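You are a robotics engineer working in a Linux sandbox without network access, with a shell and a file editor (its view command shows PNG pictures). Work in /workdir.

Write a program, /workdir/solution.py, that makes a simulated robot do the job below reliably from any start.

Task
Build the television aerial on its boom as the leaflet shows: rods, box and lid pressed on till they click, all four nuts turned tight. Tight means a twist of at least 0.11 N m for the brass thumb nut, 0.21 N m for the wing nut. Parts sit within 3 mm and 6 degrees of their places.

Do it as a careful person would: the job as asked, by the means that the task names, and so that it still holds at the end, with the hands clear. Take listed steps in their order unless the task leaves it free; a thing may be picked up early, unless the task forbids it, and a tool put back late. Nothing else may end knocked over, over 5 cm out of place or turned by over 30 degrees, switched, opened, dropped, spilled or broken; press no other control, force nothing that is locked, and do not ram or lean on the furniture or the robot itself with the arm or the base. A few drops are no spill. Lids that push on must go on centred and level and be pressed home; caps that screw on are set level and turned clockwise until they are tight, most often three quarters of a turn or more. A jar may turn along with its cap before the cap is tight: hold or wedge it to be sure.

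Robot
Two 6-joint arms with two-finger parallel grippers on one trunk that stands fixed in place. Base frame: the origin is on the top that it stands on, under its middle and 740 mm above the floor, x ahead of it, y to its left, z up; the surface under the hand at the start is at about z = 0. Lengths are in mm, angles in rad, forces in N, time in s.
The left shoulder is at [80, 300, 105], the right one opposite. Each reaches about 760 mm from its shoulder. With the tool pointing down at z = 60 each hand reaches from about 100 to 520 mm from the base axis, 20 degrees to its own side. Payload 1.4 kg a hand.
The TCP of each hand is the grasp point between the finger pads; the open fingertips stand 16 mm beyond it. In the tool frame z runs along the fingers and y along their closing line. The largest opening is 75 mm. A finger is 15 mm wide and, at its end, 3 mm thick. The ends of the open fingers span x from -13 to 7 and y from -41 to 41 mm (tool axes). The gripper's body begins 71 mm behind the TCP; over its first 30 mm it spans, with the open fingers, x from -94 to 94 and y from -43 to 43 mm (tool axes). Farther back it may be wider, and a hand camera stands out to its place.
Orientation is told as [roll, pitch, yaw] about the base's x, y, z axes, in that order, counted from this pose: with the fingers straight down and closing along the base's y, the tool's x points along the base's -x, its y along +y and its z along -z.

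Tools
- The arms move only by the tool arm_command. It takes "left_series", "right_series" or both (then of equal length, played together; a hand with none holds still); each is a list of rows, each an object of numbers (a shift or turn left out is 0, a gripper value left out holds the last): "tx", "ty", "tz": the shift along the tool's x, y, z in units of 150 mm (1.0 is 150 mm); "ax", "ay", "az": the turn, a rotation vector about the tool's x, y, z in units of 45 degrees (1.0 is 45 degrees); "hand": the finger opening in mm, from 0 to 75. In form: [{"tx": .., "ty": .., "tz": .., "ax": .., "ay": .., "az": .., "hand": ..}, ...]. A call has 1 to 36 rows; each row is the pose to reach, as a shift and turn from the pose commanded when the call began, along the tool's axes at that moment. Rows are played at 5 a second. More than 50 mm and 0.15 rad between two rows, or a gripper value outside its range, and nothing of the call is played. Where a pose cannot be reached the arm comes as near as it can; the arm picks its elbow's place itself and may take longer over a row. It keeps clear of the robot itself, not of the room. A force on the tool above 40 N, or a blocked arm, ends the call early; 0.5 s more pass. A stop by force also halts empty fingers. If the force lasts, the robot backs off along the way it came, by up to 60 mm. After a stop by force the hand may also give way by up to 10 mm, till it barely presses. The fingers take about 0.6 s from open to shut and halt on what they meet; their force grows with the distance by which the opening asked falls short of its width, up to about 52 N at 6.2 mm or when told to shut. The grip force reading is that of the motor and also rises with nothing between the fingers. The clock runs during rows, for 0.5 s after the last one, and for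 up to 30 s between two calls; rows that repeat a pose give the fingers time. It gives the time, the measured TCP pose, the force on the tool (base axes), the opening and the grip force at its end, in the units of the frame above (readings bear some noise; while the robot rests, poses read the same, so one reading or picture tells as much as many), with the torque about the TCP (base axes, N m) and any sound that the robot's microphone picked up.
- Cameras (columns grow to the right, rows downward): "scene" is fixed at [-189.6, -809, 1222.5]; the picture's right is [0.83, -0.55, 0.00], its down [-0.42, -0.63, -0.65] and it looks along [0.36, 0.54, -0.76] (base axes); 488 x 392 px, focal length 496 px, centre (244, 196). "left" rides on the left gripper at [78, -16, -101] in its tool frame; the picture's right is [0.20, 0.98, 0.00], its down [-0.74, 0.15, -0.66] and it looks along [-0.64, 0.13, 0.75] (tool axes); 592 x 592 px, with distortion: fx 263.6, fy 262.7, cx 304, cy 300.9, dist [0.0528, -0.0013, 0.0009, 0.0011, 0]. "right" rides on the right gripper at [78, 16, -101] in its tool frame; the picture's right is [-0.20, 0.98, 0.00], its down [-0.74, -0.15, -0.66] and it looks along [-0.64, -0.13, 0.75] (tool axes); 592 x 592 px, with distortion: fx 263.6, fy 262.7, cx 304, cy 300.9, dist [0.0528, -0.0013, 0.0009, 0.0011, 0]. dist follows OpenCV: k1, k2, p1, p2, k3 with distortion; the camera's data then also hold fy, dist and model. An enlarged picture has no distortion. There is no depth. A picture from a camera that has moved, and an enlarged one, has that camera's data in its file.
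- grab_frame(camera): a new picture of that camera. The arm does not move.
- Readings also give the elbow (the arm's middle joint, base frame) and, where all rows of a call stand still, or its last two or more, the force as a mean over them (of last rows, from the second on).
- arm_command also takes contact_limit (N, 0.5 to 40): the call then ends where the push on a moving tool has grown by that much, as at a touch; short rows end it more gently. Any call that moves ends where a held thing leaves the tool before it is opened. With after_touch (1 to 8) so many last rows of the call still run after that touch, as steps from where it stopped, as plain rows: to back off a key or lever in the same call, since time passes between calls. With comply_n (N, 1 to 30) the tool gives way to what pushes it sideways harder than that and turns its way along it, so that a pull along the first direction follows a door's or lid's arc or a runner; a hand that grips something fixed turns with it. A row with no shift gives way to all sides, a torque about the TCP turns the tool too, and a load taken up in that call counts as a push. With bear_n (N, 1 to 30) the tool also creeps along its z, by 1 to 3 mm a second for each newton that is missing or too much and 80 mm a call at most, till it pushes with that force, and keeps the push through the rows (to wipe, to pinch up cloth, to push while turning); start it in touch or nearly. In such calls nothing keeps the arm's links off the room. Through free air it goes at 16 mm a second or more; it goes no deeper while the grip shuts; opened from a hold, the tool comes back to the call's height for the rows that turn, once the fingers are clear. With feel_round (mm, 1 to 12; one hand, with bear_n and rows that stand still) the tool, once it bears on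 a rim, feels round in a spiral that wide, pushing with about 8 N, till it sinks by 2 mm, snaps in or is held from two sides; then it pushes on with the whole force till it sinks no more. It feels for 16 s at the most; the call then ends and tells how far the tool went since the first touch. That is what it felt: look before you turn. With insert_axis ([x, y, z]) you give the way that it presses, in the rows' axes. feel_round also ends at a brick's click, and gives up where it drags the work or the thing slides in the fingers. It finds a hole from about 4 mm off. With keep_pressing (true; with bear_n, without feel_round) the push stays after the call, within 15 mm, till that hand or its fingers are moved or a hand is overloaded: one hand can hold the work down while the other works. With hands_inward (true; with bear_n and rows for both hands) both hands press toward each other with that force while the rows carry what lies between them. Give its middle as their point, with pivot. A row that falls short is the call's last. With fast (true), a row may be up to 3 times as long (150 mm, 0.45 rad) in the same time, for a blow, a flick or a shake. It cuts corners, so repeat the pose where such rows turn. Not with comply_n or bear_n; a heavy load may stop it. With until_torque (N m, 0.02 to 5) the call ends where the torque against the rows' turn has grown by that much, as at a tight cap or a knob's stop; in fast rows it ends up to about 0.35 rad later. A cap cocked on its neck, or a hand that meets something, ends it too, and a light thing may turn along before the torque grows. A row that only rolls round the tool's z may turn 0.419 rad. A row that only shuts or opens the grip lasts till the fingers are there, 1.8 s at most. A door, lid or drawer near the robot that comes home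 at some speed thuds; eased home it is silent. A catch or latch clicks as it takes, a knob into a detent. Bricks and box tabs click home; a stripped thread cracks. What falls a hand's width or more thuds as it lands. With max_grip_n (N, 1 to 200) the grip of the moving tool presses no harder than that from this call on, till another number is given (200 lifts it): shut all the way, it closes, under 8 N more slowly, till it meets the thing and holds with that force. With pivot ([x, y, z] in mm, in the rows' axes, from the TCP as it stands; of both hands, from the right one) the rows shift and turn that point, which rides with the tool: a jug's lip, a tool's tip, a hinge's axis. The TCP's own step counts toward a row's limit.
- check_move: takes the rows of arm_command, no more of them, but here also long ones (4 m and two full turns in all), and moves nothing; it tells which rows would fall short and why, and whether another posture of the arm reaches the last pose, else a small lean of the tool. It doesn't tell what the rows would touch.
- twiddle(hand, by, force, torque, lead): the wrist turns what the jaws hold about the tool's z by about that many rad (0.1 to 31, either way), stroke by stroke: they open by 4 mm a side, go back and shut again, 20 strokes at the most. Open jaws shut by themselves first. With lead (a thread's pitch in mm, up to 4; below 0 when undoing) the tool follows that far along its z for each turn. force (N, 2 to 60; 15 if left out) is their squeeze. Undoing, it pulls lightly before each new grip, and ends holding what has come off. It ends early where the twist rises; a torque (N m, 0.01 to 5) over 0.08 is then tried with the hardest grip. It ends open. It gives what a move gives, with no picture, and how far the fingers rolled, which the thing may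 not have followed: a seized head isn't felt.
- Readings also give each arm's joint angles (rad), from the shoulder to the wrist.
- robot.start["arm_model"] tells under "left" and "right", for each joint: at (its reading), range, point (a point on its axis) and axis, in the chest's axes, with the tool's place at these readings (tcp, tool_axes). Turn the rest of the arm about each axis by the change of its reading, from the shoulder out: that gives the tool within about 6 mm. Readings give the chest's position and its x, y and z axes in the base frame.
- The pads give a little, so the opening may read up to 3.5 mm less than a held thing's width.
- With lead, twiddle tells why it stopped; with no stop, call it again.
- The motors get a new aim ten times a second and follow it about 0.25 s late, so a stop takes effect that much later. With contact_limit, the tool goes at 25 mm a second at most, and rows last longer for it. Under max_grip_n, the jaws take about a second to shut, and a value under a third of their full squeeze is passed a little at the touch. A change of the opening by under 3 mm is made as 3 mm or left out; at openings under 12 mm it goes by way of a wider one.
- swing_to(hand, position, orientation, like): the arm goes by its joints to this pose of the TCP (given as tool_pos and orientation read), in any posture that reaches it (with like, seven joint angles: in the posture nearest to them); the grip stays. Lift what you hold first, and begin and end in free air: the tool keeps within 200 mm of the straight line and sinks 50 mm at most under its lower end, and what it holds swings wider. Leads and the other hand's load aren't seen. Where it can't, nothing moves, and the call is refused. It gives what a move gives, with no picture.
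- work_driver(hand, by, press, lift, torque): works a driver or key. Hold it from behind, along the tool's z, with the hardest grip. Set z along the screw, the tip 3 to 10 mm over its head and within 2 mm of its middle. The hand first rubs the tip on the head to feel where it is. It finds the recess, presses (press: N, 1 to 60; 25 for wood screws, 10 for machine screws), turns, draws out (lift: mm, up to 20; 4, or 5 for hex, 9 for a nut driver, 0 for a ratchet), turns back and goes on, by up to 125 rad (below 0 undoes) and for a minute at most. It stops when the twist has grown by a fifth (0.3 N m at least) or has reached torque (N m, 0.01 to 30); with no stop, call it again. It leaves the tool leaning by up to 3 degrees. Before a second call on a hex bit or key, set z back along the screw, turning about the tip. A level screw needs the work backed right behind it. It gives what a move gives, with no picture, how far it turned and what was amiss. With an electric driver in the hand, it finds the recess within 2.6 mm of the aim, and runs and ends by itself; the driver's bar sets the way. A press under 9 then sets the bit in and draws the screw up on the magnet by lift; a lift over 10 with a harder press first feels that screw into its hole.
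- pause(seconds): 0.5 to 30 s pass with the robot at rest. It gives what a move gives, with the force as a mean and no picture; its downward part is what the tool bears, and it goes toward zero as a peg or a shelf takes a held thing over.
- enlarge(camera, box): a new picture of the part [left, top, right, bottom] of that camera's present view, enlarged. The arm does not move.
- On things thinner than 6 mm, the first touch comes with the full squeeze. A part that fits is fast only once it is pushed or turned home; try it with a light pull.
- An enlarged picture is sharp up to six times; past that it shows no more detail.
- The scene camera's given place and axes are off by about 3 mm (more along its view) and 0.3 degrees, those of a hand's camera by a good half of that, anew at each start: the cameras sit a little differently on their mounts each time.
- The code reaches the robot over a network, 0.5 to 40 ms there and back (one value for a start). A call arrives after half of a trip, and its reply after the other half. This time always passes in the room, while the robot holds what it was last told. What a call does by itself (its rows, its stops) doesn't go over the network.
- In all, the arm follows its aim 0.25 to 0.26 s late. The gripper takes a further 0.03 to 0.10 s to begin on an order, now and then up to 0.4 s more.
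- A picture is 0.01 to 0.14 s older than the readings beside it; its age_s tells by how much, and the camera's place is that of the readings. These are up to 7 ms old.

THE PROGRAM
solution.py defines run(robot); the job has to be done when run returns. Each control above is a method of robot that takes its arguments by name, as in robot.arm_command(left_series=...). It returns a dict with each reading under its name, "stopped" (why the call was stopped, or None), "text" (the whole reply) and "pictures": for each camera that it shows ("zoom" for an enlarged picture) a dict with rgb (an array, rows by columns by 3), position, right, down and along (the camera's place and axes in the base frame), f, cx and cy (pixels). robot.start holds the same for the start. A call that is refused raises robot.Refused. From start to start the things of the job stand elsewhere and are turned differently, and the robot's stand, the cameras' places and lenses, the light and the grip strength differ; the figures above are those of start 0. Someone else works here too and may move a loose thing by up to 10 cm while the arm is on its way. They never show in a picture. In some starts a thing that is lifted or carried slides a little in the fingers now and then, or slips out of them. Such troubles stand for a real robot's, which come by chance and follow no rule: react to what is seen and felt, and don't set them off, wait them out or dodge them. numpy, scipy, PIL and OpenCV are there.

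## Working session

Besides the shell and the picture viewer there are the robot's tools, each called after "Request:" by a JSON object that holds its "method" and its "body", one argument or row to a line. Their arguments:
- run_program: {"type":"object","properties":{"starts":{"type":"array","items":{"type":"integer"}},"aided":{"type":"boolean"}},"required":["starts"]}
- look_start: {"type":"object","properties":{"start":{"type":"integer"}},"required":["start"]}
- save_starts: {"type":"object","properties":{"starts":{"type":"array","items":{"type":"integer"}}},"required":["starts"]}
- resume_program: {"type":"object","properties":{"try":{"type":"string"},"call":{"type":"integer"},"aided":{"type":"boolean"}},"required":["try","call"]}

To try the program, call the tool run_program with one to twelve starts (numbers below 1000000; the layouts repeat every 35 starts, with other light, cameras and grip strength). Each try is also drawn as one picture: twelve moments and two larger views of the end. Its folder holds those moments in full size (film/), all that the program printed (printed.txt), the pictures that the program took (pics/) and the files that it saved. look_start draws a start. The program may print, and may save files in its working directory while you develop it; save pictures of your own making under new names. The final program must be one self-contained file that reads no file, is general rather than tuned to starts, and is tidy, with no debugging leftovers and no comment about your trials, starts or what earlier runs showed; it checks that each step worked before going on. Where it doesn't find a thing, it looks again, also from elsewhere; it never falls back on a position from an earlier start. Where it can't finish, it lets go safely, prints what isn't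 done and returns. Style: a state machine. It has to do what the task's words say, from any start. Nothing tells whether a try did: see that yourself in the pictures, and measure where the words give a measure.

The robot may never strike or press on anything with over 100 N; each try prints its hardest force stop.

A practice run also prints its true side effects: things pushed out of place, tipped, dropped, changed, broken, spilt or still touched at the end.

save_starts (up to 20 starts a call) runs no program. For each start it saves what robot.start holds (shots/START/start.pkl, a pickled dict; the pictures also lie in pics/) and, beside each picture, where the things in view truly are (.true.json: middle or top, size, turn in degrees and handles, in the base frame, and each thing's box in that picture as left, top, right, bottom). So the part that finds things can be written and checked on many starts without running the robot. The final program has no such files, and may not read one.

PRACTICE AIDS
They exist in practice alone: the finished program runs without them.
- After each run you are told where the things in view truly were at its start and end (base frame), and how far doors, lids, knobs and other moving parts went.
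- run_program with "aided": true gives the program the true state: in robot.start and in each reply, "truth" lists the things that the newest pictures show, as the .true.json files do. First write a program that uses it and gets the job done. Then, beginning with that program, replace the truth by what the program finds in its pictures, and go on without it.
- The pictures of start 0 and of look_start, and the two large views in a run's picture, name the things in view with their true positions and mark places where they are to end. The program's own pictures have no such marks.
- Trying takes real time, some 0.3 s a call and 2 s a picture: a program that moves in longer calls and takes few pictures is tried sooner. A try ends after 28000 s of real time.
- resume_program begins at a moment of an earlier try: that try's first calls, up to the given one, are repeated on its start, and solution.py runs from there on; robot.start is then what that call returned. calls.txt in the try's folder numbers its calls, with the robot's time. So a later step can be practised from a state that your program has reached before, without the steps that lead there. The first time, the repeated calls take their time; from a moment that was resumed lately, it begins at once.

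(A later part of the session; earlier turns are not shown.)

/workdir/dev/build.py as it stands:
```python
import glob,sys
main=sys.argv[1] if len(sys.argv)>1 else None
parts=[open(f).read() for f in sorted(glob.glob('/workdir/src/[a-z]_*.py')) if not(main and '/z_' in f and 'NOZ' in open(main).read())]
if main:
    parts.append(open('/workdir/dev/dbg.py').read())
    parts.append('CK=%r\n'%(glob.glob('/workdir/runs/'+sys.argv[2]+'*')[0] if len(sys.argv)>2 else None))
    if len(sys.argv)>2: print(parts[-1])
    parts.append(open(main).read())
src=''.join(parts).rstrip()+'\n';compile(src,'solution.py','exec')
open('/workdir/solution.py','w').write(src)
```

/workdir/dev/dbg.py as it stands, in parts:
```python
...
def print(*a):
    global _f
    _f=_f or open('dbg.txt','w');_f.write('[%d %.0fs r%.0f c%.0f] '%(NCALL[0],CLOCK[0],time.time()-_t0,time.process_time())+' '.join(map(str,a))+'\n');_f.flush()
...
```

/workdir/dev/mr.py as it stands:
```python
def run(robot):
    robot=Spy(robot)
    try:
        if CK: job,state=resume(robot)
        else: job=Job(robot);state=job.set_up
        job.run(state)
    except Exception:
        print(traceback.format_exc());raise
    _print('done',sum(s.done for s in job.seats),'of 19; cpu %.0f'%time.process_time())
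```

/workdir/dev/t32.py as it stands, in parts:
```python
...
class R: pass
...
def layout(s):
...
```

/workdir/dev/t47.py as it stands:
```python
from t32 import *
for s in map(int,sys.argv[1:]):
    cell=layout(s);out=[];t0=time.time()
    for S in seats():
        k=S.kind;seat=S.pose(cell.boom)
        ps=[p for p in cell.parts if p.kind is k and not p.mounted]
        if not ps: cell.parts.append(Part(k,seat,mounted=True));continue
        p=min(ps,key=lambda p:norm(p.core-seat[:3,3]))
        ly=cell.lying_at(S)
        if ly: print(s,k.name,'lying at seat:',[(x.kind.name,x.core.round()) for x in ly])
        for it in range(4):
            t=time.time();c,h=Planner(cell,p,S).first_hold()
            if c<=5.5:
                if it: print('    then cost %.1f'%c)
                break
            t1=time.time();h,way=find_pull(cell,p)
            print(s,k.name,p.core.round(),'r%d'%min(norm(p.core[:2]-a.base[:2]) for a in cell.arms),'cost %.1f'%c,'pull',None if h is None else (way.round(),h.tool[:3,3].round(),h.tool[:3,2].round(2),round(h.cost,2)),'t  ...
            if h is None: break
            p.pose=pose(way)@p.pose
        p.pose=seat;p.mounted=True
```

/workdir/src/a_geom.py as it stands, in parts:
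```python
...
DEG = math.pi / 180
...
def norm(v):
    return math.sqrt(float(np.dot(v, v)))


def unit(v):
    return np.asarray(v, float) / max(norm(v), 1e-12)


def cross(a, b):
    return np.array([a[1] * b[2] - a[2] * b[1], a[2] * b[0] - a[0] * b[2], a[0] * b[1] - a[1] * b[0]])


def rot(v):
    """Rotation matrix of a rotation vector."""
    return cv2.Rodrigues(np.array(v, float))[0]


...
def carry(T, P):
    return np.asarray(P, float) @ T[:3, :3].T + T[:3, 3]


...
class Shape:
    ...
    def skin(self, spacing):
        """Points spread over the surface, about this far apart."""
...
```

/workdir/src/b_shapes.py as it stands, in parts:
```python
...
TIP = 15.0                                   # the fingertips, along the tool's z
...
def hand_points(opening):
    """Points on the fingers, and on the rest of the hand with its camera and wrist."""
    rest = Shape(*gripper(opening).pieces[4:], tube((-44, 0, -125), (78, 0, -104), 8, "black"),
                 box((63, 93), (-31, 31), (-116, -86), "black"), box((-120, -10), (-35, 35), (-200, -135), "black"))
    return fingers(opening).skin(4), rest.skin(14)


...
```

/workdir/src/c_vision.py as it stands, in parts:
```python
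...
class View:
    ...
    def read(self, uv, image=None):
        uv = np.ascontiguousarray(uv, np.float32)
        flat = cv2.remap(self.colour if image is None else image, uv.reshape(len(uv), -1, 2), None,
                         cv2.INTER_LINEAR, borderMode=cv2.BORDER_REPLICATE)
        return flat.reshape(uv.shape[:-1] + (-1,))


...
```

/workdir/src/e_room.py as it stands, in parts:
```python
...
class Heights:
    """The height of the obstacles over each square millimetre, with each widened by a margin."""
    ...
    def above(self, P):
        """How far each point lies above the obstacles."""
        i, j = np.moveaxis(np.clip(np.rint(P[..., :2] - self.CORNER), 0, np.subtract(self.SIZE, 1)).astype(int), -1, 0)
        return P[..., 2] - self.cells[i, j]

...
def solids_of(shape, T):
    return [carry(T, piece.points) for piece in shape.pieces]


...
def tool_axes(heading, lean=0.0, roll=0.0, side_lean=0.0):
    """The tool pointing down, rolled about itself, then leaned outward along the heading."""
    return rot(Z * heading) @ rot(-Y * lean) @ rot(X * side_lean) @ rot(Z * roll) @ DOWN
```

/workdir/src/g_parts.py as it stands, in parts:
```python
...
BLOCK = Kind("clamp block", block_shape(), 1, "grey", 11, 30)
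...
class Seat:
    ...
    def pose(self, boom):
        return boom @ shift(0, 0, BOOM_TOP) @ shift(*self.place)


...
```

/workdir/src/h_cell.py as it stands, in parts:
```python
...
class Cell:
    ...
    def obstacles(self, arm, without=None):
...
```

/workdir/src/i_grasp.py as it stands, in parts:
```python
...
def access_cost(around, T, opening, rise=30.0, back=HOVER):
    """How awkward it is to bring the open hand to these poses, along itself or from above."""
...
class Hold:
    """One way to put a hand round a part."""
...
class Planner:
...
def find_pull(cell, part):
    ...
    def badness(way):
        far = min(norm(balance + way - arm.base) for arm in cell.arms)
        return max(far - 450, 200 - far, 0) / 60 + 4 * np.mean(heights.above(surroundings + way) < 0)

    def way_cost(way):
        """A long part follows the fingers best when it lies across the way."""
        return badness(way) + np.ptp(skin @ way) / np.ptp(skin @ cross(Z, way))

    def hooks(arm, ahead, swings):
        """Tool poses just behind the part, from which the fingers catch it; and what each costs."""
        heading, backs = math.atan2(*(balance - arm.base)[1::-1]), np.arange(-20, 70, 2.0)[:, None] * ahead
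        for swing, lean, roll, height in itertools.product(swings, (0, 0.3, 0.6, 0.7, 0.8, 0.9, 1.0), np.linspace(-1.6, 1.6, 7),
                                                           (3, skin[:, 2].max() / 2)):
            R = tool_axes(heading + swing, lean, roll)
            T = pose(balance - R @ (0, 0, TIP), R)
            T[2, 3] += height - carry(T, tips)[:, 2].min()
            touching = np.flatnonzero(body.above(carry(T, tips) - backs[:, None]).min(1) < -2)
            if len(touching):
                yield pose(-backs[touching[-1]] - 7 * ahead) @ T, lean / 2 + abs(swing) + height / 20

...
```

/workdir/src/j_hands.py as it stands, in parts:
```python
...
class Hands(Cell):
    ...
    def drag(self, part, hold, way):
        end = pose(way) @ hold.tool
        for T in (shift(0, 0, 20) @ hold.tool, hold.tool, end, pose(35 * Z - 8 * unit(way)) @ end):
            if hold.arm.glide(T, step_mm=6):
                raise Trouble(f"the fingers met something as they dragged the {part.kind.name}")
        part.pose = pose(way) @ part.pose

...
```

View /workdir/v/a.jpg

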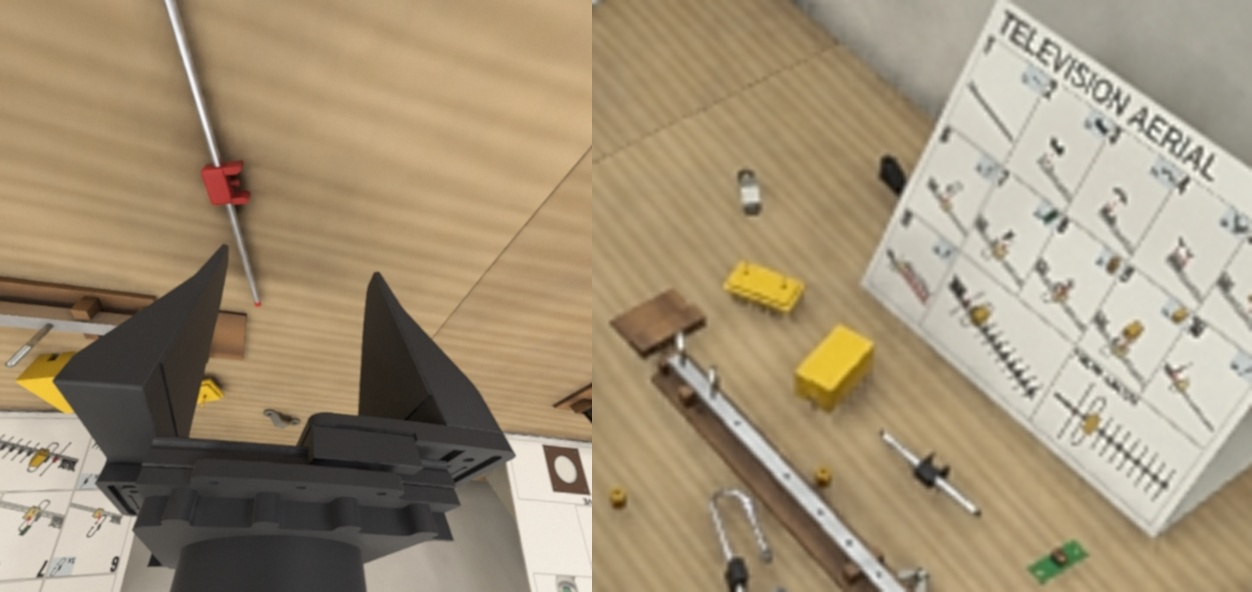

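```bash
cd /workdir/dev && export OMP_NUM_THREADS=1 OPENBLAS_NUM_THREADS=1 && cat > t50.py <<'E'
from t32 import *
cell=layout(9);part=[p for p in cell.parts if p.kind is BLOCK][0];arm=cell.arms[0];around=cell.obstacles(arm,part);kind=BLOCK
body=Heights(solids_of(kind.shape, part.pose), 1);tips = hand_points(0)[0][hand_points(0)[0][:, 2] > -25]
balance=part.core*(1,1,0);heading=math.atan2(*(balance - arm.base)[1::-1]);r=np.random.default_rng(0)
for way in (np.array([-35.,0,0]),np.array([-30.,18,0])):
  ahead=unit(way);backs=np.arange(-20,70,1.)[:,None]*ahead;Ts=[];ps=[]
  for _ in range(8000):
    p=r.uniform((-.6,.65,-2,3,-26),(.2,1.15,2,16,26));R=tool_axes(heading+p[0],p[1],p[2])
    T=pose(balance+p[4]*cross(Z,ahead)-R@(0,0,TIP),R);T[2,3]+=p[3]-carry(T,tips)[:,2].min()
    t=np.flatnonzero(body.above(carry(T,tips)-backs[:,None]).min(1)<-3)
    if len(t): Ts.append(pose(-backs[t[-1]]-4*ahead)@T);ps.append(p)
  Ts=np.array(Ts);ps=np.array(ps);c=np.max([access_cost(around,pose(way*k/2)@Ts,0) for k in range(3)],0)
  print(way,np.isfinite(c).sum(),len(c))
  for i in np.argsort(c)[:12]: print(ps[i],round(c[i],2),Ts[i,:3,3].round())
E
python t50.py
```

```text
0.771320104598999
[-35.   0.   0.] 3 8000
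[ -0.56   1.04  -1.23  13.22 -23.03] 0.14 [707. 600.  24.]
[ -0.46   0.96  -1.46  10.8  -22.54] 0.3 [711. 598.  22.]
[ -0.46   1.04  -1.69  12.42 -25.63] 0.75 [709. 601.  23.]
[-0.21  0.74 -1.38 10.38 -2.51] inf [703. 575.  24.]
[-0.2   0.69 -1.72 14.16 -6.91] inf [697. 580.  28.]
[-0.36  0.78  0.41  8.9  -3.42] inf [701. 578.  23.]
[ 0.1   0.83 -0.77  7.51 -4.  ] inf [706. 574.  22.]
[-0.52  1.   -0.97 15.92  4.81] inf [691. 572.  28.]
[ 0.05  1.13  0.74 14.98 -7.26] inf [697. 576.  25.]
[ -0.31   0.75  -0.38  11.52 -10.33] inf [702. 584.  27.]
[-0.04  0.9  -1.08 10.35 24.8 ] inf [707. 546.  23.]
[-0.14  0.67 -0.21 15.66 -7.58] inf [697. 580.  31.]
[-30.  18.   0.] 0 8000
[ -0.56   0.8   -0.49   3.7  -19.83] inf [708. 581.  18.]
[-0.08  0.87  0.9   6.19 -8.42] inf [710. 561.  18.]
[-0.1   1.03  0.21  3.12 15.33] inf [707. 534.  15.]
[-0.1   1.11 -0.04  3.09 -8.28] inf [721. 552.  15.]
[  0.19   1.02  -1.24  12.9  -13.81] inf [702. 568.  24.]
[-0.46  1.02 -1.68 12.72 20.61] inf [698. 537.  23.]
[-0.59  0.75 -1.4  11.75  9.29] inf [699. 553.  25.]
[ 0.01  0.96 -1.14 11.78 13.42] inf [702. 538.  24.]
[ -0.12   0.67  -0.56   9.83 -22.63] inf [704. 583.  25.]
[-0.    0.81  0.7   5.89 21.79] inf [697. 533.  19.]
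[-0.49  0.99 -0.5  12.32 -0.36] inf [700. 561.  26.]
[-0.35  0.97 -0.89  7.66 -8.11] inf [706. 565.  21.]
```

```bash
cd /workdir && export OMP_NUM_THREADS=1 OPENBLAS_NUM_THREADS=1 && python - <<'E'
s=open('src/i_grasp.py').read()
i=s.index('    def hooks(arm, ahead')
s=s[:i]+'''    def hooks(arm, ahead, swings, sides):
        """Tool poses just behind the part, from which the fingers catch it; and what each costs."""
        heading, backs = math.atan2(*(balance - arm.base)[1::-1]), np.arange(-20, 70, 2.0)[:, None] * ahead
        for swing, side, lean, roll, height in itertools.product(swings, sides, (0, 0.3, 0.6, 0.7, 0.8, 0.9, 1.0, 1.05),
                                                                 np.linspace(-1.5, 1.5, 7), (3, 0.55 * skin[:, 2].max())):
            R = tool_axes(heading + swing, lean, roll)
            T = pose(balance + side * kind.spread * cross(Z, ahead) - R @ (0, 0, TIP), R)
            T[2, 3] += height - carry(T, tips)[:, 2].min()
            touching = np.flatnonzero(body.above(carry(T, tips) - backs[:, None]).min(1) < -2)
            if len(touching):
                yield pose(-backs[touching[-1]] - 6 * ahead) @ T, lean / 2 + abs(swing) + abs(side) + height / 20

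    ways = [length * rot(Z * angle * DEG) @ X for angle in range(0, 360, 15) for length in (35, 60, 90)]
    ways = [way for way in ways if badness(way) < badness(0) - 0.2
            and heights.above(skin * (1, 1, 0) + np.linspace(15 * unit(way), way, 8)[:, None]).min() >= 0]
    arms = [arm for arm in cell.arms if norm(balance - arm.base) < 760]
    for swings, sides in (((0,), (0,)), ((0.25, -0.25), (0,)), (np.linspace(-0.75, 0.75, 7), (0, 0.8, -0.8))):
        for way, arm in itertools.product(sorted(ways, key=way_cost)[:10], arms):
            options = list(hooks(arm, unit(way), swings, sides)) if way_cost(way) + 0.5 < best[0] else []
            if options:
                tools, costs = (np.array(column) for column in zip(*options))
                costs += way_cost(way) + np.max([access_cost(cell.obstacles(arm, part), pose(way * k / 4) @ tools, 0)
                                                 for k in range(5)], axis=0)
                if costs.min() < best[0]:
                    best = costs.min(), Hold(arm, None, tools[np.argmin(costs)], 0, costs.min()), way
        if best[1]:
            break
    return best[1:]


'''
open('src/i_grasp.py','w').write(s)
E
cd dev && (python t47.py 7 7 0 1 2 2 > /tmp/a.txt 2>&1 &  python t47.py 9 16 16 > /tmp/b.txt 2>&1; wait; cat /tmp/a.txt /tmp/b.txt)
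```

```text
0.8840186595916748
1 wing nut [ 595. -346.    6.] r537 cost 7.6 pull (array([-87.,  23.,   0.]), array([ 615., -353.,   17.]), array([ 0.56, -0.05, -0.83]), np.float64(1.52)) t 0.9 0.3
    then cost 4.7
0.8690307140350342
9 clamp block [687. 575.  11.] r684 cost inf pull (array([-90.,   0.,   0.]), array([714., 600.,  22.]), array([ 0.86, -0.08, -0.5 ]), np.float64(5.32)) t 0.4 30.4
9 clamp block [597. 575.  11.] r603 cost inf pull (array([-35.,   0.,   0.]), array([620., 571.,  16.]), array([ 0.57,  0.29, -0.76]), np.float64(3.0)) t 0.4 0.6
    then cost 4.1
16 rod [ 686. -519.    8.] r663 cost 7.1 pull (array([-87.,  23.,   0.]), array([ 700., -525.,   19.]), array([ 0.84, -0.07, -0.54]), np.float64(3.63)) t 1.8 3.7
    then cost 4.0
```

```bash
cd /workdir && sed -i 's/for T in (shift(0, 0, 20) @ hold.tool, hold.tool, end/for T in (shift(0, 0, 30) @ hold.tool, hold.tool, end/' src/j_hands.py && python dev/build.py dev/mr.py && df -h /workdir | tail -1 && du -sh runs/03[0-4]* && du -sh runs
```

```text
/dev/vda        252G  3.1G   79G   4% /
25M	runs/030_start0
8.7M	runs/031_start0
69M	runs/032_start0
26M	runs/033_start0
161M	runs/034_start0
1.7G	runs
```

Request:
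{"method": "run_program", "body": {
  "starts": [1,2,3,4,5,7,8,9,14,16,17,19],
  "aided": true
}}

```text
start 1: the program ran to its end; ended at 3474 s after 2150 calls; force stops 0; side effects: none; picture: runs/035_start1/film.png
truly, at the start (base frame, mm): folded dipole middle [355.0, 268.0, 20.0], turned -90.0 degrees; matching board middle [397.0, 129.0, 7.0], turned 171.0 degrees; mast clamp block middle [693.0, 220.0, 11.0], turned 133.0 degrees; mast clamp strap middle [562.0, 336.0, 8.0], turned -155.0 degrees; short aerial rod middle [224.0, -335.0, 8.0], turned -160.0 degrees; short aerial rod middle [391.0, -170.0, 8.0], turned -2.0 degrees; short aerial rod middle [621.0, -460.0, 8.0], turned -56.0 degrees; short aerial rod middle [397.0, -395.0, 8.0], turned -155.0 degrees; short aerial rod middle [492.0, -436.0, 8.0], turned 1.0 degrees; short aerial rod middle [469.0, -157.0, 8.0], turned 171.0 degrees; short aerial rod middle [535.0, -163.0, 8.0], turned 4.0 degrees; long reflector rod middle [294.0, 397.0, 8.0], turned 83.0 degrees; junction box base middle [494.0, 96.0, 19.0], turned 4.0 degrees; junction box lid middle [435.0, -41.0, 18.0], turned -68.0 degrees; wing nut middle [595.0, -346.0, 5.0], turned -151.0 degrees; aerial boom middle [330.0, -80.0, 46.0], turned -90.0 degrees
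truly, at the end (base frame, mm): folded dipole middle [330.0, 30.0, 45.0], turned -91.0 degrees; short aerial rod middle [330.0, -298.0, 34.0], turned -91.0 degrees; short aerial rod middle [330.0, -169.0, 34.0], turned -90.0 degrees; short aerial rod middle [330.0, -40.0, 34.0], turned -91.0 degrees; short aerial rod middle [330.0, -341.0, 34.0], turned -91.0 degrees; short aerial rod middle [330.0, -212.0, 34.0], turned -90.0 degrees; short aerial rod middle [330.0, -255.0, 34.0], turned -91.0 degrees; short aerial rod middle [330.0, -83.0, 34.0], turned -91.0 degrees; short aerial rod middle [330.0, -126.0, 34.0], turned 90.0 degrees; long reflector rod middle [330.0, 91.0, 34.0], turned 89.0 degrees; junction box base middle [330.0, 12.0, 39.0], turned -90.0 degrees; junction box lid middle [330.0, 12.0, 53.0], turned 90.0 degrees; yellow plug-in module middle [287.0, -672.0, 32.0], turned -90.0 degrees; burnt light plate middle [255.0, 710.0, 7.0], turned -90.0 degrees; tuner module middle [287.0, -758.0, 31.0], turned -90.0 degrees; white plug-in module middle [347.0, -672.0, 32.0], turned -90.0 degrees
done 19 of 19; cpu 222

start 2: the program ran to its end; ended at 3378 s after 2008 calls; force stops 0; side effects: none; picture: runs/035_start2/film.png
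truly, at the start (base frame, mm): folded dipole middle [275.0, 389.0, 15.0], turned -88.0 degrees; matching board middle [634.0, 408.0, 7.0], turned 172.0 degrees; mast clamp block middle [466.0, 570.0, 11.0], turned -88.0 degrees; mast clamp strap middle [389.0, 568.0, 8.0], turned 78.0 degrees; short aerial rod middle [220.0, -365.0, 8.0], turned -98.0 degrees; short aerial rod middle [161.0, -62.0, 8.0], turned 12.0 degrees; short aerial rod middle [362.0, -275.0, 8.0], turned -86.0 degrees; short aerial rod middle [424.0, -383.0, 8.0], turned -19.0 degrees; short aerial rod middle [462.0, -49.0, 8.0], turned 51.0 degrees; short aerial rod middle [696.0, -170.0, 8.0], turned -86.0 degrees; short aerial rod middle [242.0, 59.0, 8.0], turned 156.0 degrees; short aerial rod middle [449.0, -198.0, 8.0], turned -69.0 degrees; long reflector rod middle [321.0, 477.0, 14.0], turned -78.0 degrees; junction box base middle [547.0, 526.0, 19.0], turned 18.0 degrees; junction box lid middle [529.0, 386.0, 18.0], turned -150.0 degrees; blue plug-in module middle [407.0, -522.0, 32.0], turned -90.0 degrees
truly, at the end (base frame, mm): folded dipole middle [330.0, 180.0, 45.0], turned -90.0 degrees; mast clamp block middle [330.0, 307.0, 42.0], turned -90.0 degrees; mast clamp strap middle [329.0, 306.0, 61.0], turned 90.0 degrees; short aerial rod middle [330.0, -105.0, 34.0], turned -90.0 degrees; short aerial rod middle [330.0, 67.0, 34.0], turned 91.0 degrees; short aerial rod middle [330.0, -62.0, 34.0], turned -90.0 degrees; short aerial rod middle [330.0, -148.0, 34.0], turned 91.0 degrees; short aerial rod middle [330.0, -19.0, 34.0], turned -89.0 degrees; short aerial rod middle [330.0, -191.0, 34.0], turned 90.0 degrees; short aerial rod middle [330.0, 110.0, 34.0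], turned -90.0 degrees; short aerial rod middle [330.0, 24.0, 34.0], turned 91.0 degrees; long reflector rod middle [330.0, 241.0, 34.0], turned -90.0 degrees; junction box lid middle [330.0, 162.0, 53.0], turned 90.0 degrees; tuner module middle [287.0, -608.0, 31.0], turned -90.0 degrees; yellow plug-in module middle [287.0, -522.0, 32.0], turned -90.0 degrees; red plug-in module middle [347.0, -608.0, 32.0], turned -90.0 degrees
done 19 of 19; cpu 255

start 3: the program ran to its end; ended at 1427 s after 707 calls; force stops 0; side effects: none; picture: runs/035_start3/film.png
truly, at the start (base frame, mm): folded dipole middle [485.0, 736.0, 11.0], turned -108.0 degrees; matching board middle [464.0, 370.0, 7.0], turned -105.0 degrees; mast clamp block middle [630.0, 640.0, 11.0], turned -5.0 degrees; mast clamp strap middle [246.0, 491.0, 8.0], turned 68.0 degrees; short aerial rod middle [421.0, 155.0, 8.0], turned 6.0 degrees; short aerial rod middle [109.0, -40.0, 8.0], turned -28.0 degrees; short aerial rod middle [154.0, 89.0, 8.0], turned 115.0 degrees; short aerial rod middle [377.0, -94.0, 8.0], turned 70.0 degrees; short aerial rod middle [580.0, -109.0, 8.0], turned -38.0 degrees; short aerial rod middle [369.0, -6.0, 8.0], turned -80.0 degrees; short aerial rod middle [242.0, 231.0, 8.0], turned -177.0 degrees; short aerial rod middle [511.0, 32.0, 14.0], turned -31.0 degrees; long reflector rod middle [168.0, 669.0, 8.0], turned -25.0 degrees; junction box base middle [421.0, 549.0, 19.0], turned 23.0 degrees; brass thumb nut middle [200.0, 293.0, 9.0], turned -43.0 degrees; junction box lid middle [200.0, 374.0, 18.0], turned 91.0 degrees
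truly, at the end (base frame, mm): folded dipole middle [485.0, 736.0, 11.0], turned -108.0 degrees; matching board middle [464.0, 370.0, 7.0], turned -105.0 degrees; mast clamp block middle [330.0, 557.0, 42.0], turned 90.0 degrees; mast clamp strap middle [330.0, 557.0, 61.0], turned 90.0 degrees; short aerial rod middle [421.0, 155.0, 8.0], turned 6.0 degrees; short aerial rod middle [109.0, -40.0, 8.0], turned -28.0 degrees; short aerial rod middle [154.0, 89.0, 8.0], turned 115.0 degrees; short aerial rod middle [377.0, -94.0, 8.0], turned 70.0 degrees; short aerial rod middle [580.0, -109.0, 8.0], turned -38.0 degrees; short aerial rod middle [369.0, -6.0, 8.0], turned -80.0 degrees; short aerial rod middle [242.0, 231.0, 8.0], turned -177.0 degrees; short aerial rod middle [511.0, 32.0, 14.0], turned -31.0 degrees; junction box base middle [421.0, 549.0, 19.0], turned 23.0 degrees; brass thumb nut middle [396.0, 272.0, 9.0], turned 90.0 degrees; brass thumb nut middle [200.0, 293.0, 9.0], turned -43.0 degrees; junction box lid middle [200.0, 374.0, 18.0], turned 91.0 degrees
done 3 of 19; cpu 195

start 4: the program ran to its end; ended at 4669 s after 2829 calls; force stops 0; side effects: none; picture: runs/035_start4/film.png
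truly, at the start (base frame, mm): folded dipole middle [193.0, 98.0, 11.0], turned -46.0 degrees; matching board middle [426.0, -19.0, 7.0], turned 29.0 degrees; mast clamp block middle [610.0, 104.0, 11.0], turned 12.0 degrees; mast clamp strap middle [466.0, 93.0, 8.0], turned -93.0 degrees; short aerial rod middle [559.0, -620.0, 8.0], turned -145.0 degrees; short aerial rod middle [163.0, -318.0, 8.0], turned -155.0 degrees; short aerial rod middle [72.0, -630.0, 8.0], turned -40.0 degrees; short aerial rod middle [489.0, -317.0, 8.0], turned -11.0 degrees; short aerial rod middle [406.0, -557.0, 8.0], turned 165.0 degrees; short aerial rod middle [220.0, -191.0, 8.0], turned 55.0 degrees; short aerial rod middle [387.0, -328.0, 8.0], turned -174.0 degrees; long reflector rod middle [612.0, 308.0, 8.0], turned -172.0 degrees; junction box base middle [290.0, 283.0, 19.0], turned 4.0 degrees; brass thumb nut middle [460.0, -218.0, 9.0], turned 5.0 degrees; brass thumb nut middle [196.0, -70.0, 9.0], turned 14.0 degrees; junction box lid middle [481.0, -138.0, 18.0], turned 95.0 degrees
truly, at the end (base frame, mm): folded dipole middle [330.0, -70.0, 45.0], turned -91.0 degrees; mast clamp block middle [330.0, 57.0, 42.0], turned -90.0 degrees; mast clamp strap middle [329.0, 57.0, 61.0], turned 90.0 degrees; short aerial rod middle [330.0, -441.0, 34.0], turned -91.0 degrees; short aerial rod middle [330.0, -312.0, 34.0], turned -91.0 degrees; short aerial rod middle [330.0, -355.0, 34.0], turned 89.0 degrees; short aerial rod middle [330.0, -269.0, 34.0], turned -91.0 degrees; short aerial rod middle [330.0, -183.0, 34.0], turned -91.0 degrees; short aerial rod middle [330.0, -226.0, 34.0], turned -91.0 degrees; short aerial rod middle [330.0, -398.0, 34.0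], turned -90.0 degrees; short aerial rod middle [330.0, -140.0, 34.0], turned -90.0 degrees; long reflector rod middle [330.0, -9.0, 34.0], turned -89.0 degrees; junction box lid middle [330.0, -88.0, 53.0], turned 90.0 degrees; yellow plug-in module middle [287.0, -772.0, 32.0], turned -90.0 degrees; white plug-in module middle [347.0, -772.0, 32.0], turned -90.0 degrees; tuner module middle [287.0, -858.0, 31.0], turned -90.0 degrees
done 19 of 19; cpu 1374

start 5: the program ran to its end; ended at 4684 s after 3629 calls; force stops 0; side effects: none; picture: runs/035_start5/film.png
truly, at the start (base frame, mm): folded dipole middle [570.0, 162.0, 11.0], turned -88.0 degrees; mast clamp strap middle [523.0, 264.0, 8.0], turned 8.0 degrees; short aerial rod middle [168.0, -615.0, 8.0], turned -121.0 degrees; short aerial rod middle [179.0, -451.0, 8.0], turned 166.0 degrees; short aerial rod middle [544.0, -620.0, 8.0], turned 162.0 degrees; short aerial rod middle [410.0, -309.0, 8.0], turned 164.0 degrees; short aerial rod middle [394.0, -538.0, 8.0], turned 160.0 degrees; short aerial rod middle [619.0, -514.0, 8.0], turned -90.0 degrees; short aerial rod middle [184.0, -263.0, 8.0], turned -137.0 degrees; long reflector rod middle [276.0, 229.0, 8.0], turned 76.0 degrees; junction box base middle [510.0, 25.0, 19.0], turned -84.0 degrees; junction box lid middle [505.0, -75.0, 18.0], turned -23.0 degrees; wing nut middle [249.0, -408.0, 5.0], turned -30.0 degrees; yellow plug-in module middle [287.0, -772.0, 32.0], turned -90.0 degrees; white plug-in module middle [347.0, -772.0, 32.0], turned -90.0 degrees; blue plug-in module middle [407.0, -772.0, 32.0], turned -90.0 degrees
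truly, at the end (base frame, mm): folded dipole middle [330.0, -70.0, 45.0], turned -92.0 degrees; mast clamp strap middle [330.0, 57.0, 61.0], turned -90.0 degrees; short aerial rod middle [330.0, -355.0, 34.0], turned 90.0 degrees; short aerial rod middle [330.0, -269.0, 34.0], turned -90.0 degrees; short aerial rod middle [330.0, -398.0, 34.0], turned -90.0 degrees; short aerial rod middle [330.0, -312.0, 34.0], turned -90.0 degrees; short aerial rod middle [330.0, -441.0, 34.0], turned -90.0 degrees; short aerial rod middle [330.0, -226.0, 34.0], turned -90.0 degrees; long reflector rod middle [330.0, -9.0, 34.0], turned 89.0 degrees; junction box lid middle [330.0, -88.0, 53.0], turned -90.0 degrees; burnt light plate middle [255.0, 610.0, 7.0], turned -90.0 degrees; new light plate middle [255.0, 700.0, 7.0], turned -90.0 degrees; yellow plug-in module middle [287.0, -772.0, 32.0], turned -90.0 degrees; new driver middle [345.0, 700.0, 31.0], turned -90.0 degrees; white plug-in module middle [347.0, -772.0, 32.0], turned -90.0 degrees; tuner module middle [287.0, -858.0, 31.0], turned -90.0 degrees
done 19 of 19; cpu 247

start 7: the program ran to its end; ended at 663 s after 251 calls; force stops 0; side effects: none; picture: runs/035_start7/film.png
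truly, at the start (base frame, mm): folded dipole middle [541.0, 442.0, 11.0], turned 7.0 degrees; matching board middle [659.0, 347.0, 7.0], turned 2.0 degrees; mast clamp block middle [738.0, 383.0, 11.0], turned -31.0 degrees; mast clamp strap middle [450.0, 514.0, 8.0], turned -57.0 degrees; short aerial rod middle [215.0, -247.0, 8.0], turned -2.0 degrees; short aerial rod middle [142.0, -397.0, 8.0], turned 112.0 degrees; short aerial rod middle [393.0, -297.0, 8.0], turned 4.0 degrees; short aerial rod middle [448.0, -445.0, 8.0], turned 24.0 degrees; short aerial rod middle [622.0, -295.0, 8.0], turned -77.0 degrees; short aerial rod middle [586.0, -382.0, 8.0], turned 73.0 degrees; short aerial rod middle [123.0, -103.0, 8.0], turned -16.0 degrees; short aerial rod middle [495.0, -187.0, 8.0], turned -71.0 degrees; long reflector rod middle [292.0, 425.0, 14.0], turned -62.0 degrees; junction box base middle [469.0, 248.0, 19.0], turned -131.0 degrees; brass thumb nut middle [463.0, 148.0, 9.0], turned -130.0 degrees; junction box lid middle [472.0, 47.0, 18.0], turned 167.0 degrees
truly, at the end (base frame, mm): folded dipole middle [541.0, 442.0, 11.0], turned 7.0 degrees; matching board middle [659.0, 347.0, 7.0], turned 2.0 degrees; mast clamp block middle [744.0, 421.0, 11.0], turned -8.0 degrees; mast clamp strap middle [450.0, 514.0, 8.0], turned -57.0 degrees; short aerial rod middle [215.0, -247.0, 8.0], turned -2.0 degrees; short aerial rod middle [142.0, -397.0, 8.0], turned 112.0 degrees; short aerial rod middle [393.0, -297.0, 8.0], turned 4.0 degrees; short aerial rod middle [448.0, -445.0, 8.0], turned 24.0 degrees; short aerial rod middle [622.0, -295.0, 8.0], turned -77.0 degrees; short aerial rod middle [586.0, -382.0, 8.0], turned 73.0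 degrees; short aerial rod middle [123.0, -103.0, 8.0], turned -16.0 degrees; short aerial rod middle [495.0, -187.0, 8.0], turned -71.0 degrees; long reflector rod middle [292.0, 425.0, 14.0], turned -62.0 degrees; junction box base middle [469.0, 248.0, 19.0], turned -131.0 degrees; junction box lid middle [472.0, 47.0, 18.0], turned 167.0 degrees; wing nut middle [510.0, 146.0, 5.0], turned 116.0 degrees
done 0 of 19; cpu 175

start 8: the program ran to its end; ended at 3518 s after 2164 calls; force stops 3, the hardest at 48 N; side effects: none; picture: runs/035_start8/film.png
truly, at the start (base frame, mm): folded dipole middle [355.0, 168.0, 20.0], turned -90.0 degrees; matching board middle [464.0, -58.0, 7.0], turned 114.0 degrees; mast clamp block middle [352.0, 291.0, 11.0], turned -2.0 degrees; mast clamp strap middle [446.0, 267.0, 8.0], turned 88.0 degrees; short aerial rod middle [77.0, -486.0, 8.0], turned -111.0 degrees; short aerial rod middle [379.0, -407.0, 8.0], turned -179.0 degrees; short aerial rod middle [326.0, -551.0, 8.0], turned 42.0 degrees; short aerial rod middle [407.0, -570.0, 14.0], turned -2.0 degrees; short aerial rod middle [456.0, -544.0, 8.0], turned 3.0 degrees; short aerial rod middle [167.0, -615.0, 8.0], turned -97.0 degrees; short aerial rod middle [196.0, -364.0, 8.0], turned -160.0 degrees; short aerial rod middle [427.0, -180.0, 8.0], turned -157.0 degrees; long reflector rod middle [237.0, -49.0, 8.0], turned 25.0 degrees; junction box base middle [530.0, 301.0, 19.0], turned -69.0 degrees; brass thumb nut middle [446.0, -422.0, 9.0], turned -67.0 degrees; junction box lid middle [483.0, -353.0, 18.0], turned 115.0 degrees
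truly, at the end (base frame, mm): folded dipole middle [331.0, -69.0, 45.0], turned -92.0 degrees; mast clamp block middle [329.0, 57.0, 42.0], turned -90.0 degrees; mast clamp strap middle [329.0, 57.0, 61.0], turned 90.0 degrees; short aerial rod middle [330.0, -355.0, 34.0], turned -91.0 degrees; short aerial rod middle [330.0, -183.0, 34.0], turned -90.0 degrees; short aerial rod middle [330.0, -226.0, 34.0], turned -90.0 degrees; short aerial rod middle [330.0, -269.0, 34.0], turned 89.0 degrees; short aerial rod middle [330.0, -312.0, 34.0], turned -90.0 degrees; short aerial rod middle [330.0, -441.0, 34.0], turned 90.0 degrees; short aerial rod middle [330.0, -398.0, 34.0], turned -91.0 degrees; short aerial rod middle [330.0, -140.0, 34.0], turned -90.0 degrees; long reflector rod middle [330.0, -9.0, 34.0], turned 91.0 degrees; junction box lid middle [330.0, -88.0, 53.0], turned 90.0 degrees; wing nut middle [330.0, 31.0, 68.0], turned 123.0 degrees; wing nut middle [330.0, 83.0, 68.0], turned -50.0 degrees; burnt light plate middle [255.0, 610.0, 7.0], turned -90.0 degrees
done 19 of 19; cpu 213

start 9: the program ran to its end; ended at 1682 s after 745 calls; force stops 0; side effects: none; picture: runs/035_start9/film.png
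truly, at the start (base frame, mm): folded dipole middle [248.0, 252.0, 11.0], turned -20.0 degrees; matching board middle [487.0, 100.0, 7.0], turned -92.0 degrees; mast clamp block middle [687.0, 575.0, 11.0], turned -94.0 degrees; mast clamp strap middle [548.0, 672.0, 8.0], turned -118.0 degrees; short aerial rod middle [140.0, -186.0, 8.0], turned -103.0 degrees; short aerial rod middle [307.0, -183.0, 8.0], turned -1.0 degrees; short aerial rod middle [177.0, 86.0, 8.0], turned -95.0 degrees; short aerial rod middle [130.0, -102.0, 8.0], turned 83.0 degrees; short aerial rod middle [619.0, -47.0, 8.0], turned 76.0 degrees; short aerial rod middle [401.0, -166.0, 8.0], turned -34.0 degrees; short aerial rod middle [170.0, -22.0, 8.0], turned 104.0 degrees; short aerial rod middle [456.0, 248.0, 8.0], turned -175.0 degrees; long reflector rod middle [181.0, 580.0, 8.0], turned -73.0 degrees; junction box base middle [469.0, 536.0, 19.0], turned -153.0 degrees; junction box lid middle [455.0, 399.0, 18.0], turned -73.0 degrees; wing nut middle [406.0, 6.0, 5.0], turned 92.0 degrees
truly, at the end (base frame, mm): folded dipole middle [248.0, 252.0, 11.0], turned -20.0 degrees; matching board middle [487.0, 100.0, 7.0], turned -92.0 degrees; mast clamp block middle [330.0, 456.0, 42.0], turned 90.0 degrees; mast clamp strap middle [330.0, 456.0, 61.0], turned -90.0 degrees; short aerial rod middle [140.0, -186.0, 8.0], turned -103.0 degrees; short aerial rod middle [307.0, -183.0, 8.0], turned -1.0 degrees; short aerial rod middle [177.0, 86.0, 8.0], turned -95.0 degrees; short aerial rod middle [130.0, -102.0, 8.0], turned 83.0 degrees; short aerial rod middle [619.0, -47.0, 8.0], turned 76.0 degrees; short aerial rod middle [401.0, -166.0, 8.0], turned -34.0 degrees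; short aerial rod middle [170.0, -22.0, 8.0], turned 104.0 degrees; short aerial rod middle [456.0, 248.0, 8.0], turned -175.0 degrees; long reflector rod middle [181.0, 580.0, 8.0], turned -73.0 degrees; junction box base middle [469.0, 536.0, 19.0], turned -153.0 degrees; junction box lid middle [455.0, 399.0, 18.0], turned -73.0 degrees; wing nut middle [416.0, 172.0, 6.0], turned -71.0 degrees
done 3 of 19; cpu 314

start 14: the program ran to its end; ended at 4238 s after 3096 calls; force stops 0; side effects: none; picture: runs/035_start14/film.png
truly, at the start (base frame, mm): folded dipole middle [449.0, 571.0, 14.0], turned 91.0 degrees; matching board middle [472.0, 166.0, 7.0], turned 179.0 degrees; mast clamp block middle [604.0, 656.0, 11.0], turned -153.0 degrees; mast clamp strap middle [469.0, 457.0, 8.0], turned 74.0 degrees; short aerial rod middle [152.0, 5.0, 8.0], turned 87.0 degrees; short aerial rod middle [577.0, -212.0, 8.0], turned -14.0 degrees; short aerial rod middle [226.0, -156.0, 8.0], turned -57.0 degrees; short aerial rod middle [222.0, -63.0, 8.0], turned 78.0 degrees; short aerial rod middle [373.0, -182.0, 8.0], turned -13.0 degrees; short aerial rod middle [394.0, 130.0, 8.0], turned 179.0 degrees; short aerial rod middle [421.0, 242.0, 8.0], turned 76.0 degrees; short aerial rod middle [228.0, 83.0, 8.0], turned 84.0 degrees; long reflector rod middle [299.0, 741.0, 8.0], turned -78.0 degrees; junction box base middle [452.0, 332.0, 19.0], turned 31.0 degrees; brass thumb nut middle [382.0, 298.0, 9.0], turned -48.0 degrees; brass thumb nut middle [475.0, 58.0, 9.0], turned 161.0 degrees
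truly, at the end (base frame, mm): folded dipole middle [330.0, 329.0, 45.0], turned -90.0 degrees; mast clamp block middle [329.0, 456.0, 42.0], turned -90.0 degrees; short aerial rod middle [330.0, 174.0, 34.0], turned 90.0 degrees; short aerial rod middle [330.0, -41.0, 34.0], turned 90.0 degrees; short aerial rod middle [330.0, 45.0, 34.0], turned -90.0 degrees; short aerial rod middle [330.0, 131.0, 34.0], turned 90.0 degrees; short aerial rod middle [330.0, 2.0, 34.0], turned -90.0 degrees; short aerial rod middle [330.0, 217.0, 34.0], turned 91.0 degrees; short aerial rod middle [330.0, 260.0, 34.0], turned 91.0 degrees; short aerial rod middle [330.0, 88.0, 34.0], turned -90.0 degrees; junction box lid middle [330.0, 312.0, 53.0], turned -90.0 degrees; tuner module middle [287.0, -458.0, 31.0], turned -90.0 degrees; red plug-in module middle [347.0, -458.0, 32.0], turned -90.0 degrees; yellow plug-in module middle [287.0, -372.0, 32.0], turned -90.0 degrees; white plug-in module middle [347.0, -372.0, 32.0], turned -90.0 degrees; green plug-in module middle [407.0, -458.0, 32.0], turned -90.0 degrees
done 19 of 19; cpu 244

start 16: the program ran to its end; ended at 3182 s after 2152 calls; force stops 0; side effects: none; picture: runs/035_start16/film.png
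truly, at the start (base frame, mm): folded dipole middle [355.0, 168.0, 20.0], turned -90.0 degrees; matching board middle [527.0, 25.0, 7.0], turned 96.0 degrees; mast clamp block middle [418.0, 86.0, 11.0], turned 18.0 degrees; mast clamp strap middle [534.0, 313.0, 8.0], turned 34.0 degrees; short aerial rod middle [252.0, -647.0, 8.0], turned -97.0 degrees; short aerial rod middle [458.0, -364.0, 8.0], turned 8.0 degrees; short aerial rod middle [175.0, -372.0, 8.0], turned 93.0 degrees; short aerial rod middle [398.0, -573.0, 8.0], turned -91.0 degrees; short aerial rod middle [77.0, -493.0, 8.0], turned -166.0 degrees; short aerial rod middle [502.0, -512.0, 8.0], turned 171.0 degrees; short aerial rod middle [686.0, -519.0, 8.0], turned -179.0 degrees; short aerial rod middle [526.0, -327.0, 8.0], turned -15.0 degrees; long reflector rod middle [313.0, 313.0, 8.0], turned 54.0 degrees; junction box base middle [634.0, 177.0, 19.0], turned -117.0 degrees; junction box lid middle [442.0, -227.0, 18.0], turned -31.0 degrees; wing nut middle [240.0, -205.0, 5.0], turned -8.0 degrees
truly, at the end (base frame, mm): folded dipole middle [330.0, -70.0, 45.0], turned -92.0 degrees; mast clamp block middle [329.0, 57.0, 42.0], turned -90.0 degrees; mast clamp strap middle [329.0, 57.0, 61.0], turned -90.0 degrees; short aerial rod middle [330.0, -312.0, 34.0], turned 90.0 degrees; short aerial rod middle [330.0, -140.0, 34.0], turned -91.0 degrees; short aerial rod middle [330.0, -398.0, 34.0], turned 89.0 degrees; short aerial rod middle [330.0, -269.0, 34.0], turned 89.0 degrees; short aerial rod middle [330.0, -441.0, 34.0], turned -91.0 degrees; short aerial rod middle [330.0, -226.0, 34.0], turned -90.0 degrees; short aerial rod middle [330.0, -355.0, 34.0], turned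 -91.0 degrees; short aerial rod middle [330.0, -183.0, 34.0], turned -90.0 degrees; long reflector rod middle [330.0, -9.0, 34.0], turned 90.0 degrees; junction box base middle [330.0, -88.0, 39.0], turned -90.0 degrees; junction box lid middle [330.0, -88.0, 53.0], turned -90.0 degrees; wing nut middle [330.0, 31.0, 68.0], turned -56.0 degrees; white diffuser middle [205.0, 780.0, 24.0], turned -90.0 degrees
done 19 of 19; cpu 169

start 17: the program ran to its end; ended at 1455 s after 692 calls; force stops 0; side effects: none; picture: runs/035_start17/film.png
truly, at the start (base frame, mm): folded dipole middle [355.0, 318.0, 20.0], turned -90.0 degrees; matching board middle [196.0, -98.0, 7.0], turned 175.0 degrees; mast clamp block middle [641.0, 254.0, 11.0], turned -112.0 degrees; mast clamp strap middle [452.0, 76.0, 8.0], turned -107.0 degrees; short aerial rod middle [234.0, -374.0, 8.0], turned -113.0 degrees; short aerial rod middle [146.0, -465.0, 8.0], turned -92.0 degrees; short aerial rod middle [168.0, -242.0, 8.0], turned 148.0 degrees; short aerial rod middle [574.0, -390.0, 8.0], turned -84.0 degrees; short aerial rod middle [394.0, -427.0, 8.0], turned -62.0 degrees; short aerial rod middle [579.0, -519.0, 8.0], turned -94.0 degrees; short aerial rod middle [452.0, -321.0, 8.0], turned 73.0 degrees; short aerial rod middle [431.0, -75.0, 8.0], turned -37.0 degrees; long reflector rod middle [344.0, 426.0, 8.0], turned -86.0 degrees; junction box base middle [540.0, 314.0, 19.0], turned 105.0 degrees; brass thumb nut middle [177.0, 182.0, 9.0], turned 105.0 degrees; brass thumb nut middle [390.0, 42.0, 9.0], turned -19.0 degrees
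truly, at the end (base frame, mm): folded dipole middle [230.0, 336.0, 9.0], turned -135.0 degrees; matching board middle [196.0, -98.0, 7.0], turned 175.0 degrees; mast clamp block middle [330.0, 206.0, 42.0], turned -90.0 degrees; mast clamp strap middle [330.0, 206.0, 61.0], turned -91.0 degrees; short aerial rod middle [234.0, -374.0, 8.0], turned -113.0 degrees; short aerial rod middle [146.0, -465.0, 8.0], turned -92.0 degrees; short aerial rod middle [168.0, -242.0, 8.0], turned 148.0 degrees; short aerial rod middle [574.0, -390.0, 8.0], turned -84.0 degrees; short aerial rod middle [394.0, -427.0, 8.0], turned -62.0 degrees; short aerial rod middle [579.0, -519.0, 8.0], turned -94.0 degrees; short aerial rod middle [452.0, -321.0, 8.0], turned 73.0 degrees; short aerial rod middle [431.0, -75.0, 8.0], turned -37.0 degrees; long reflector rod middle [344.0, 426.0, 8.0], turned -86.0 degrees; junction box base middle [330.0, 62.0, 39.0], turned 89.0 degrees; brass thumb nut middle [177.0, 182.0, 9.0], turned 105.0 degrees; brass thumb nut middle [472.0, 230.0, 9.0], turned -23.0 degrees
done 5 of 19; cpu 129

start 19: the program ran to its end; ended at 2730 s after 1691 calls; force stops 0; side effects: none; picture: runs/035_start19/film.png
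truly, at the start (base frame, mm): folded dipole middle [211.0, 235.0, 11.0], turned 18.0 degrees; matching board middle [238.0, 35.0, 7.0], turned 65.0 degrees; mast clamp block middle [419.0, 73.0, 11.0], turned -84.0 degrees; mast clamp strap middle [670.0, 281.0, 8.0], turned -128.0 degrees; short aerial rod middle [258.0, -485.0, 14.0], turned -11.0 degrees; short aerial rod middle [467.0, -434.0, 8.0], turned -164.0 degrees; short aerial rod middle [143.0, -172.0, 8.0], turned -118.0 degrees; short aerial rod middle [355.0, -458.0, 8.0], turned 47.0 degrees; short aerial rod middle [97.0, -520.0, 8.0], turned 108.0 degrees; short aerial rod middle [575.0, -508.0, 8.0], turned 127.0 degrees; short aerial rod middle [185.0, -298.0, 8.0], turned -13.0 degrees; short aerial rod middle [264.0, -86.0, 8.0], turned 30.0 degrees; long reflector rod middle [520.0, 207.0, 8.0], turned 2.0 degrees; junction box base middle [439.0, 301.0, 19.0], turned 85.0 degrees; brass thumb nut middle [577.0, 238.0, 9.0], turned -38.0 degrees; brass thumb nut middle [526.0, -180.0, 9.0], turned 39.0 degrees
truly, at the end (base frame, mm): folded dipole middle [330.0, 31.0, 45.0], turned -91.0 degrees; mast clamp block middle [330.0, 158.0, 42.0], turned -90.0 degrees; mast clamp strap middle [330.0, 158.0, 61.0], turned 90.0 degrees; short aerial rod middle [258.0, -485.0, 14.0], turned -11.0 degrees; short aerial rod middle [467.0, -434.0, 8.0], turned -164.0 degrees; short aerial rod middle [330.0, -39.0, 34.0], turned 91.0 degrees; short aerial rod middle [355.0, -458.0, 8.0], turned 47.0 degrees; short aerial rod middle [575.0, -508.0, 8.0], turned 127.0 degrees; short aerial rod middle [250.0, -185.0, 8.0], turned -122.0 degrees; short aerial rod middle [264.0, -86.0, 8.0], turned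 30.0 degrees; long reflector rod middle [330.0, 92.0, 34.0], turned 90.0 degrees; junction box base middle [330.0, 13.0, 39.0], turned 90.0 degrees; junction box lid middle [330.0, 13.0, 53.0], turned 90.0 degrees; wing nut middle [330.0, 132.0, 68.0], turned -41.0 degrees; wing nut middle [330.0, 184.0, 68.0], turned 151.0 degrees; yellow plug-in module middle [287.0, -672.0, 32.0], turned -90.0 degrees
done 12 of 19; cpu 150
```

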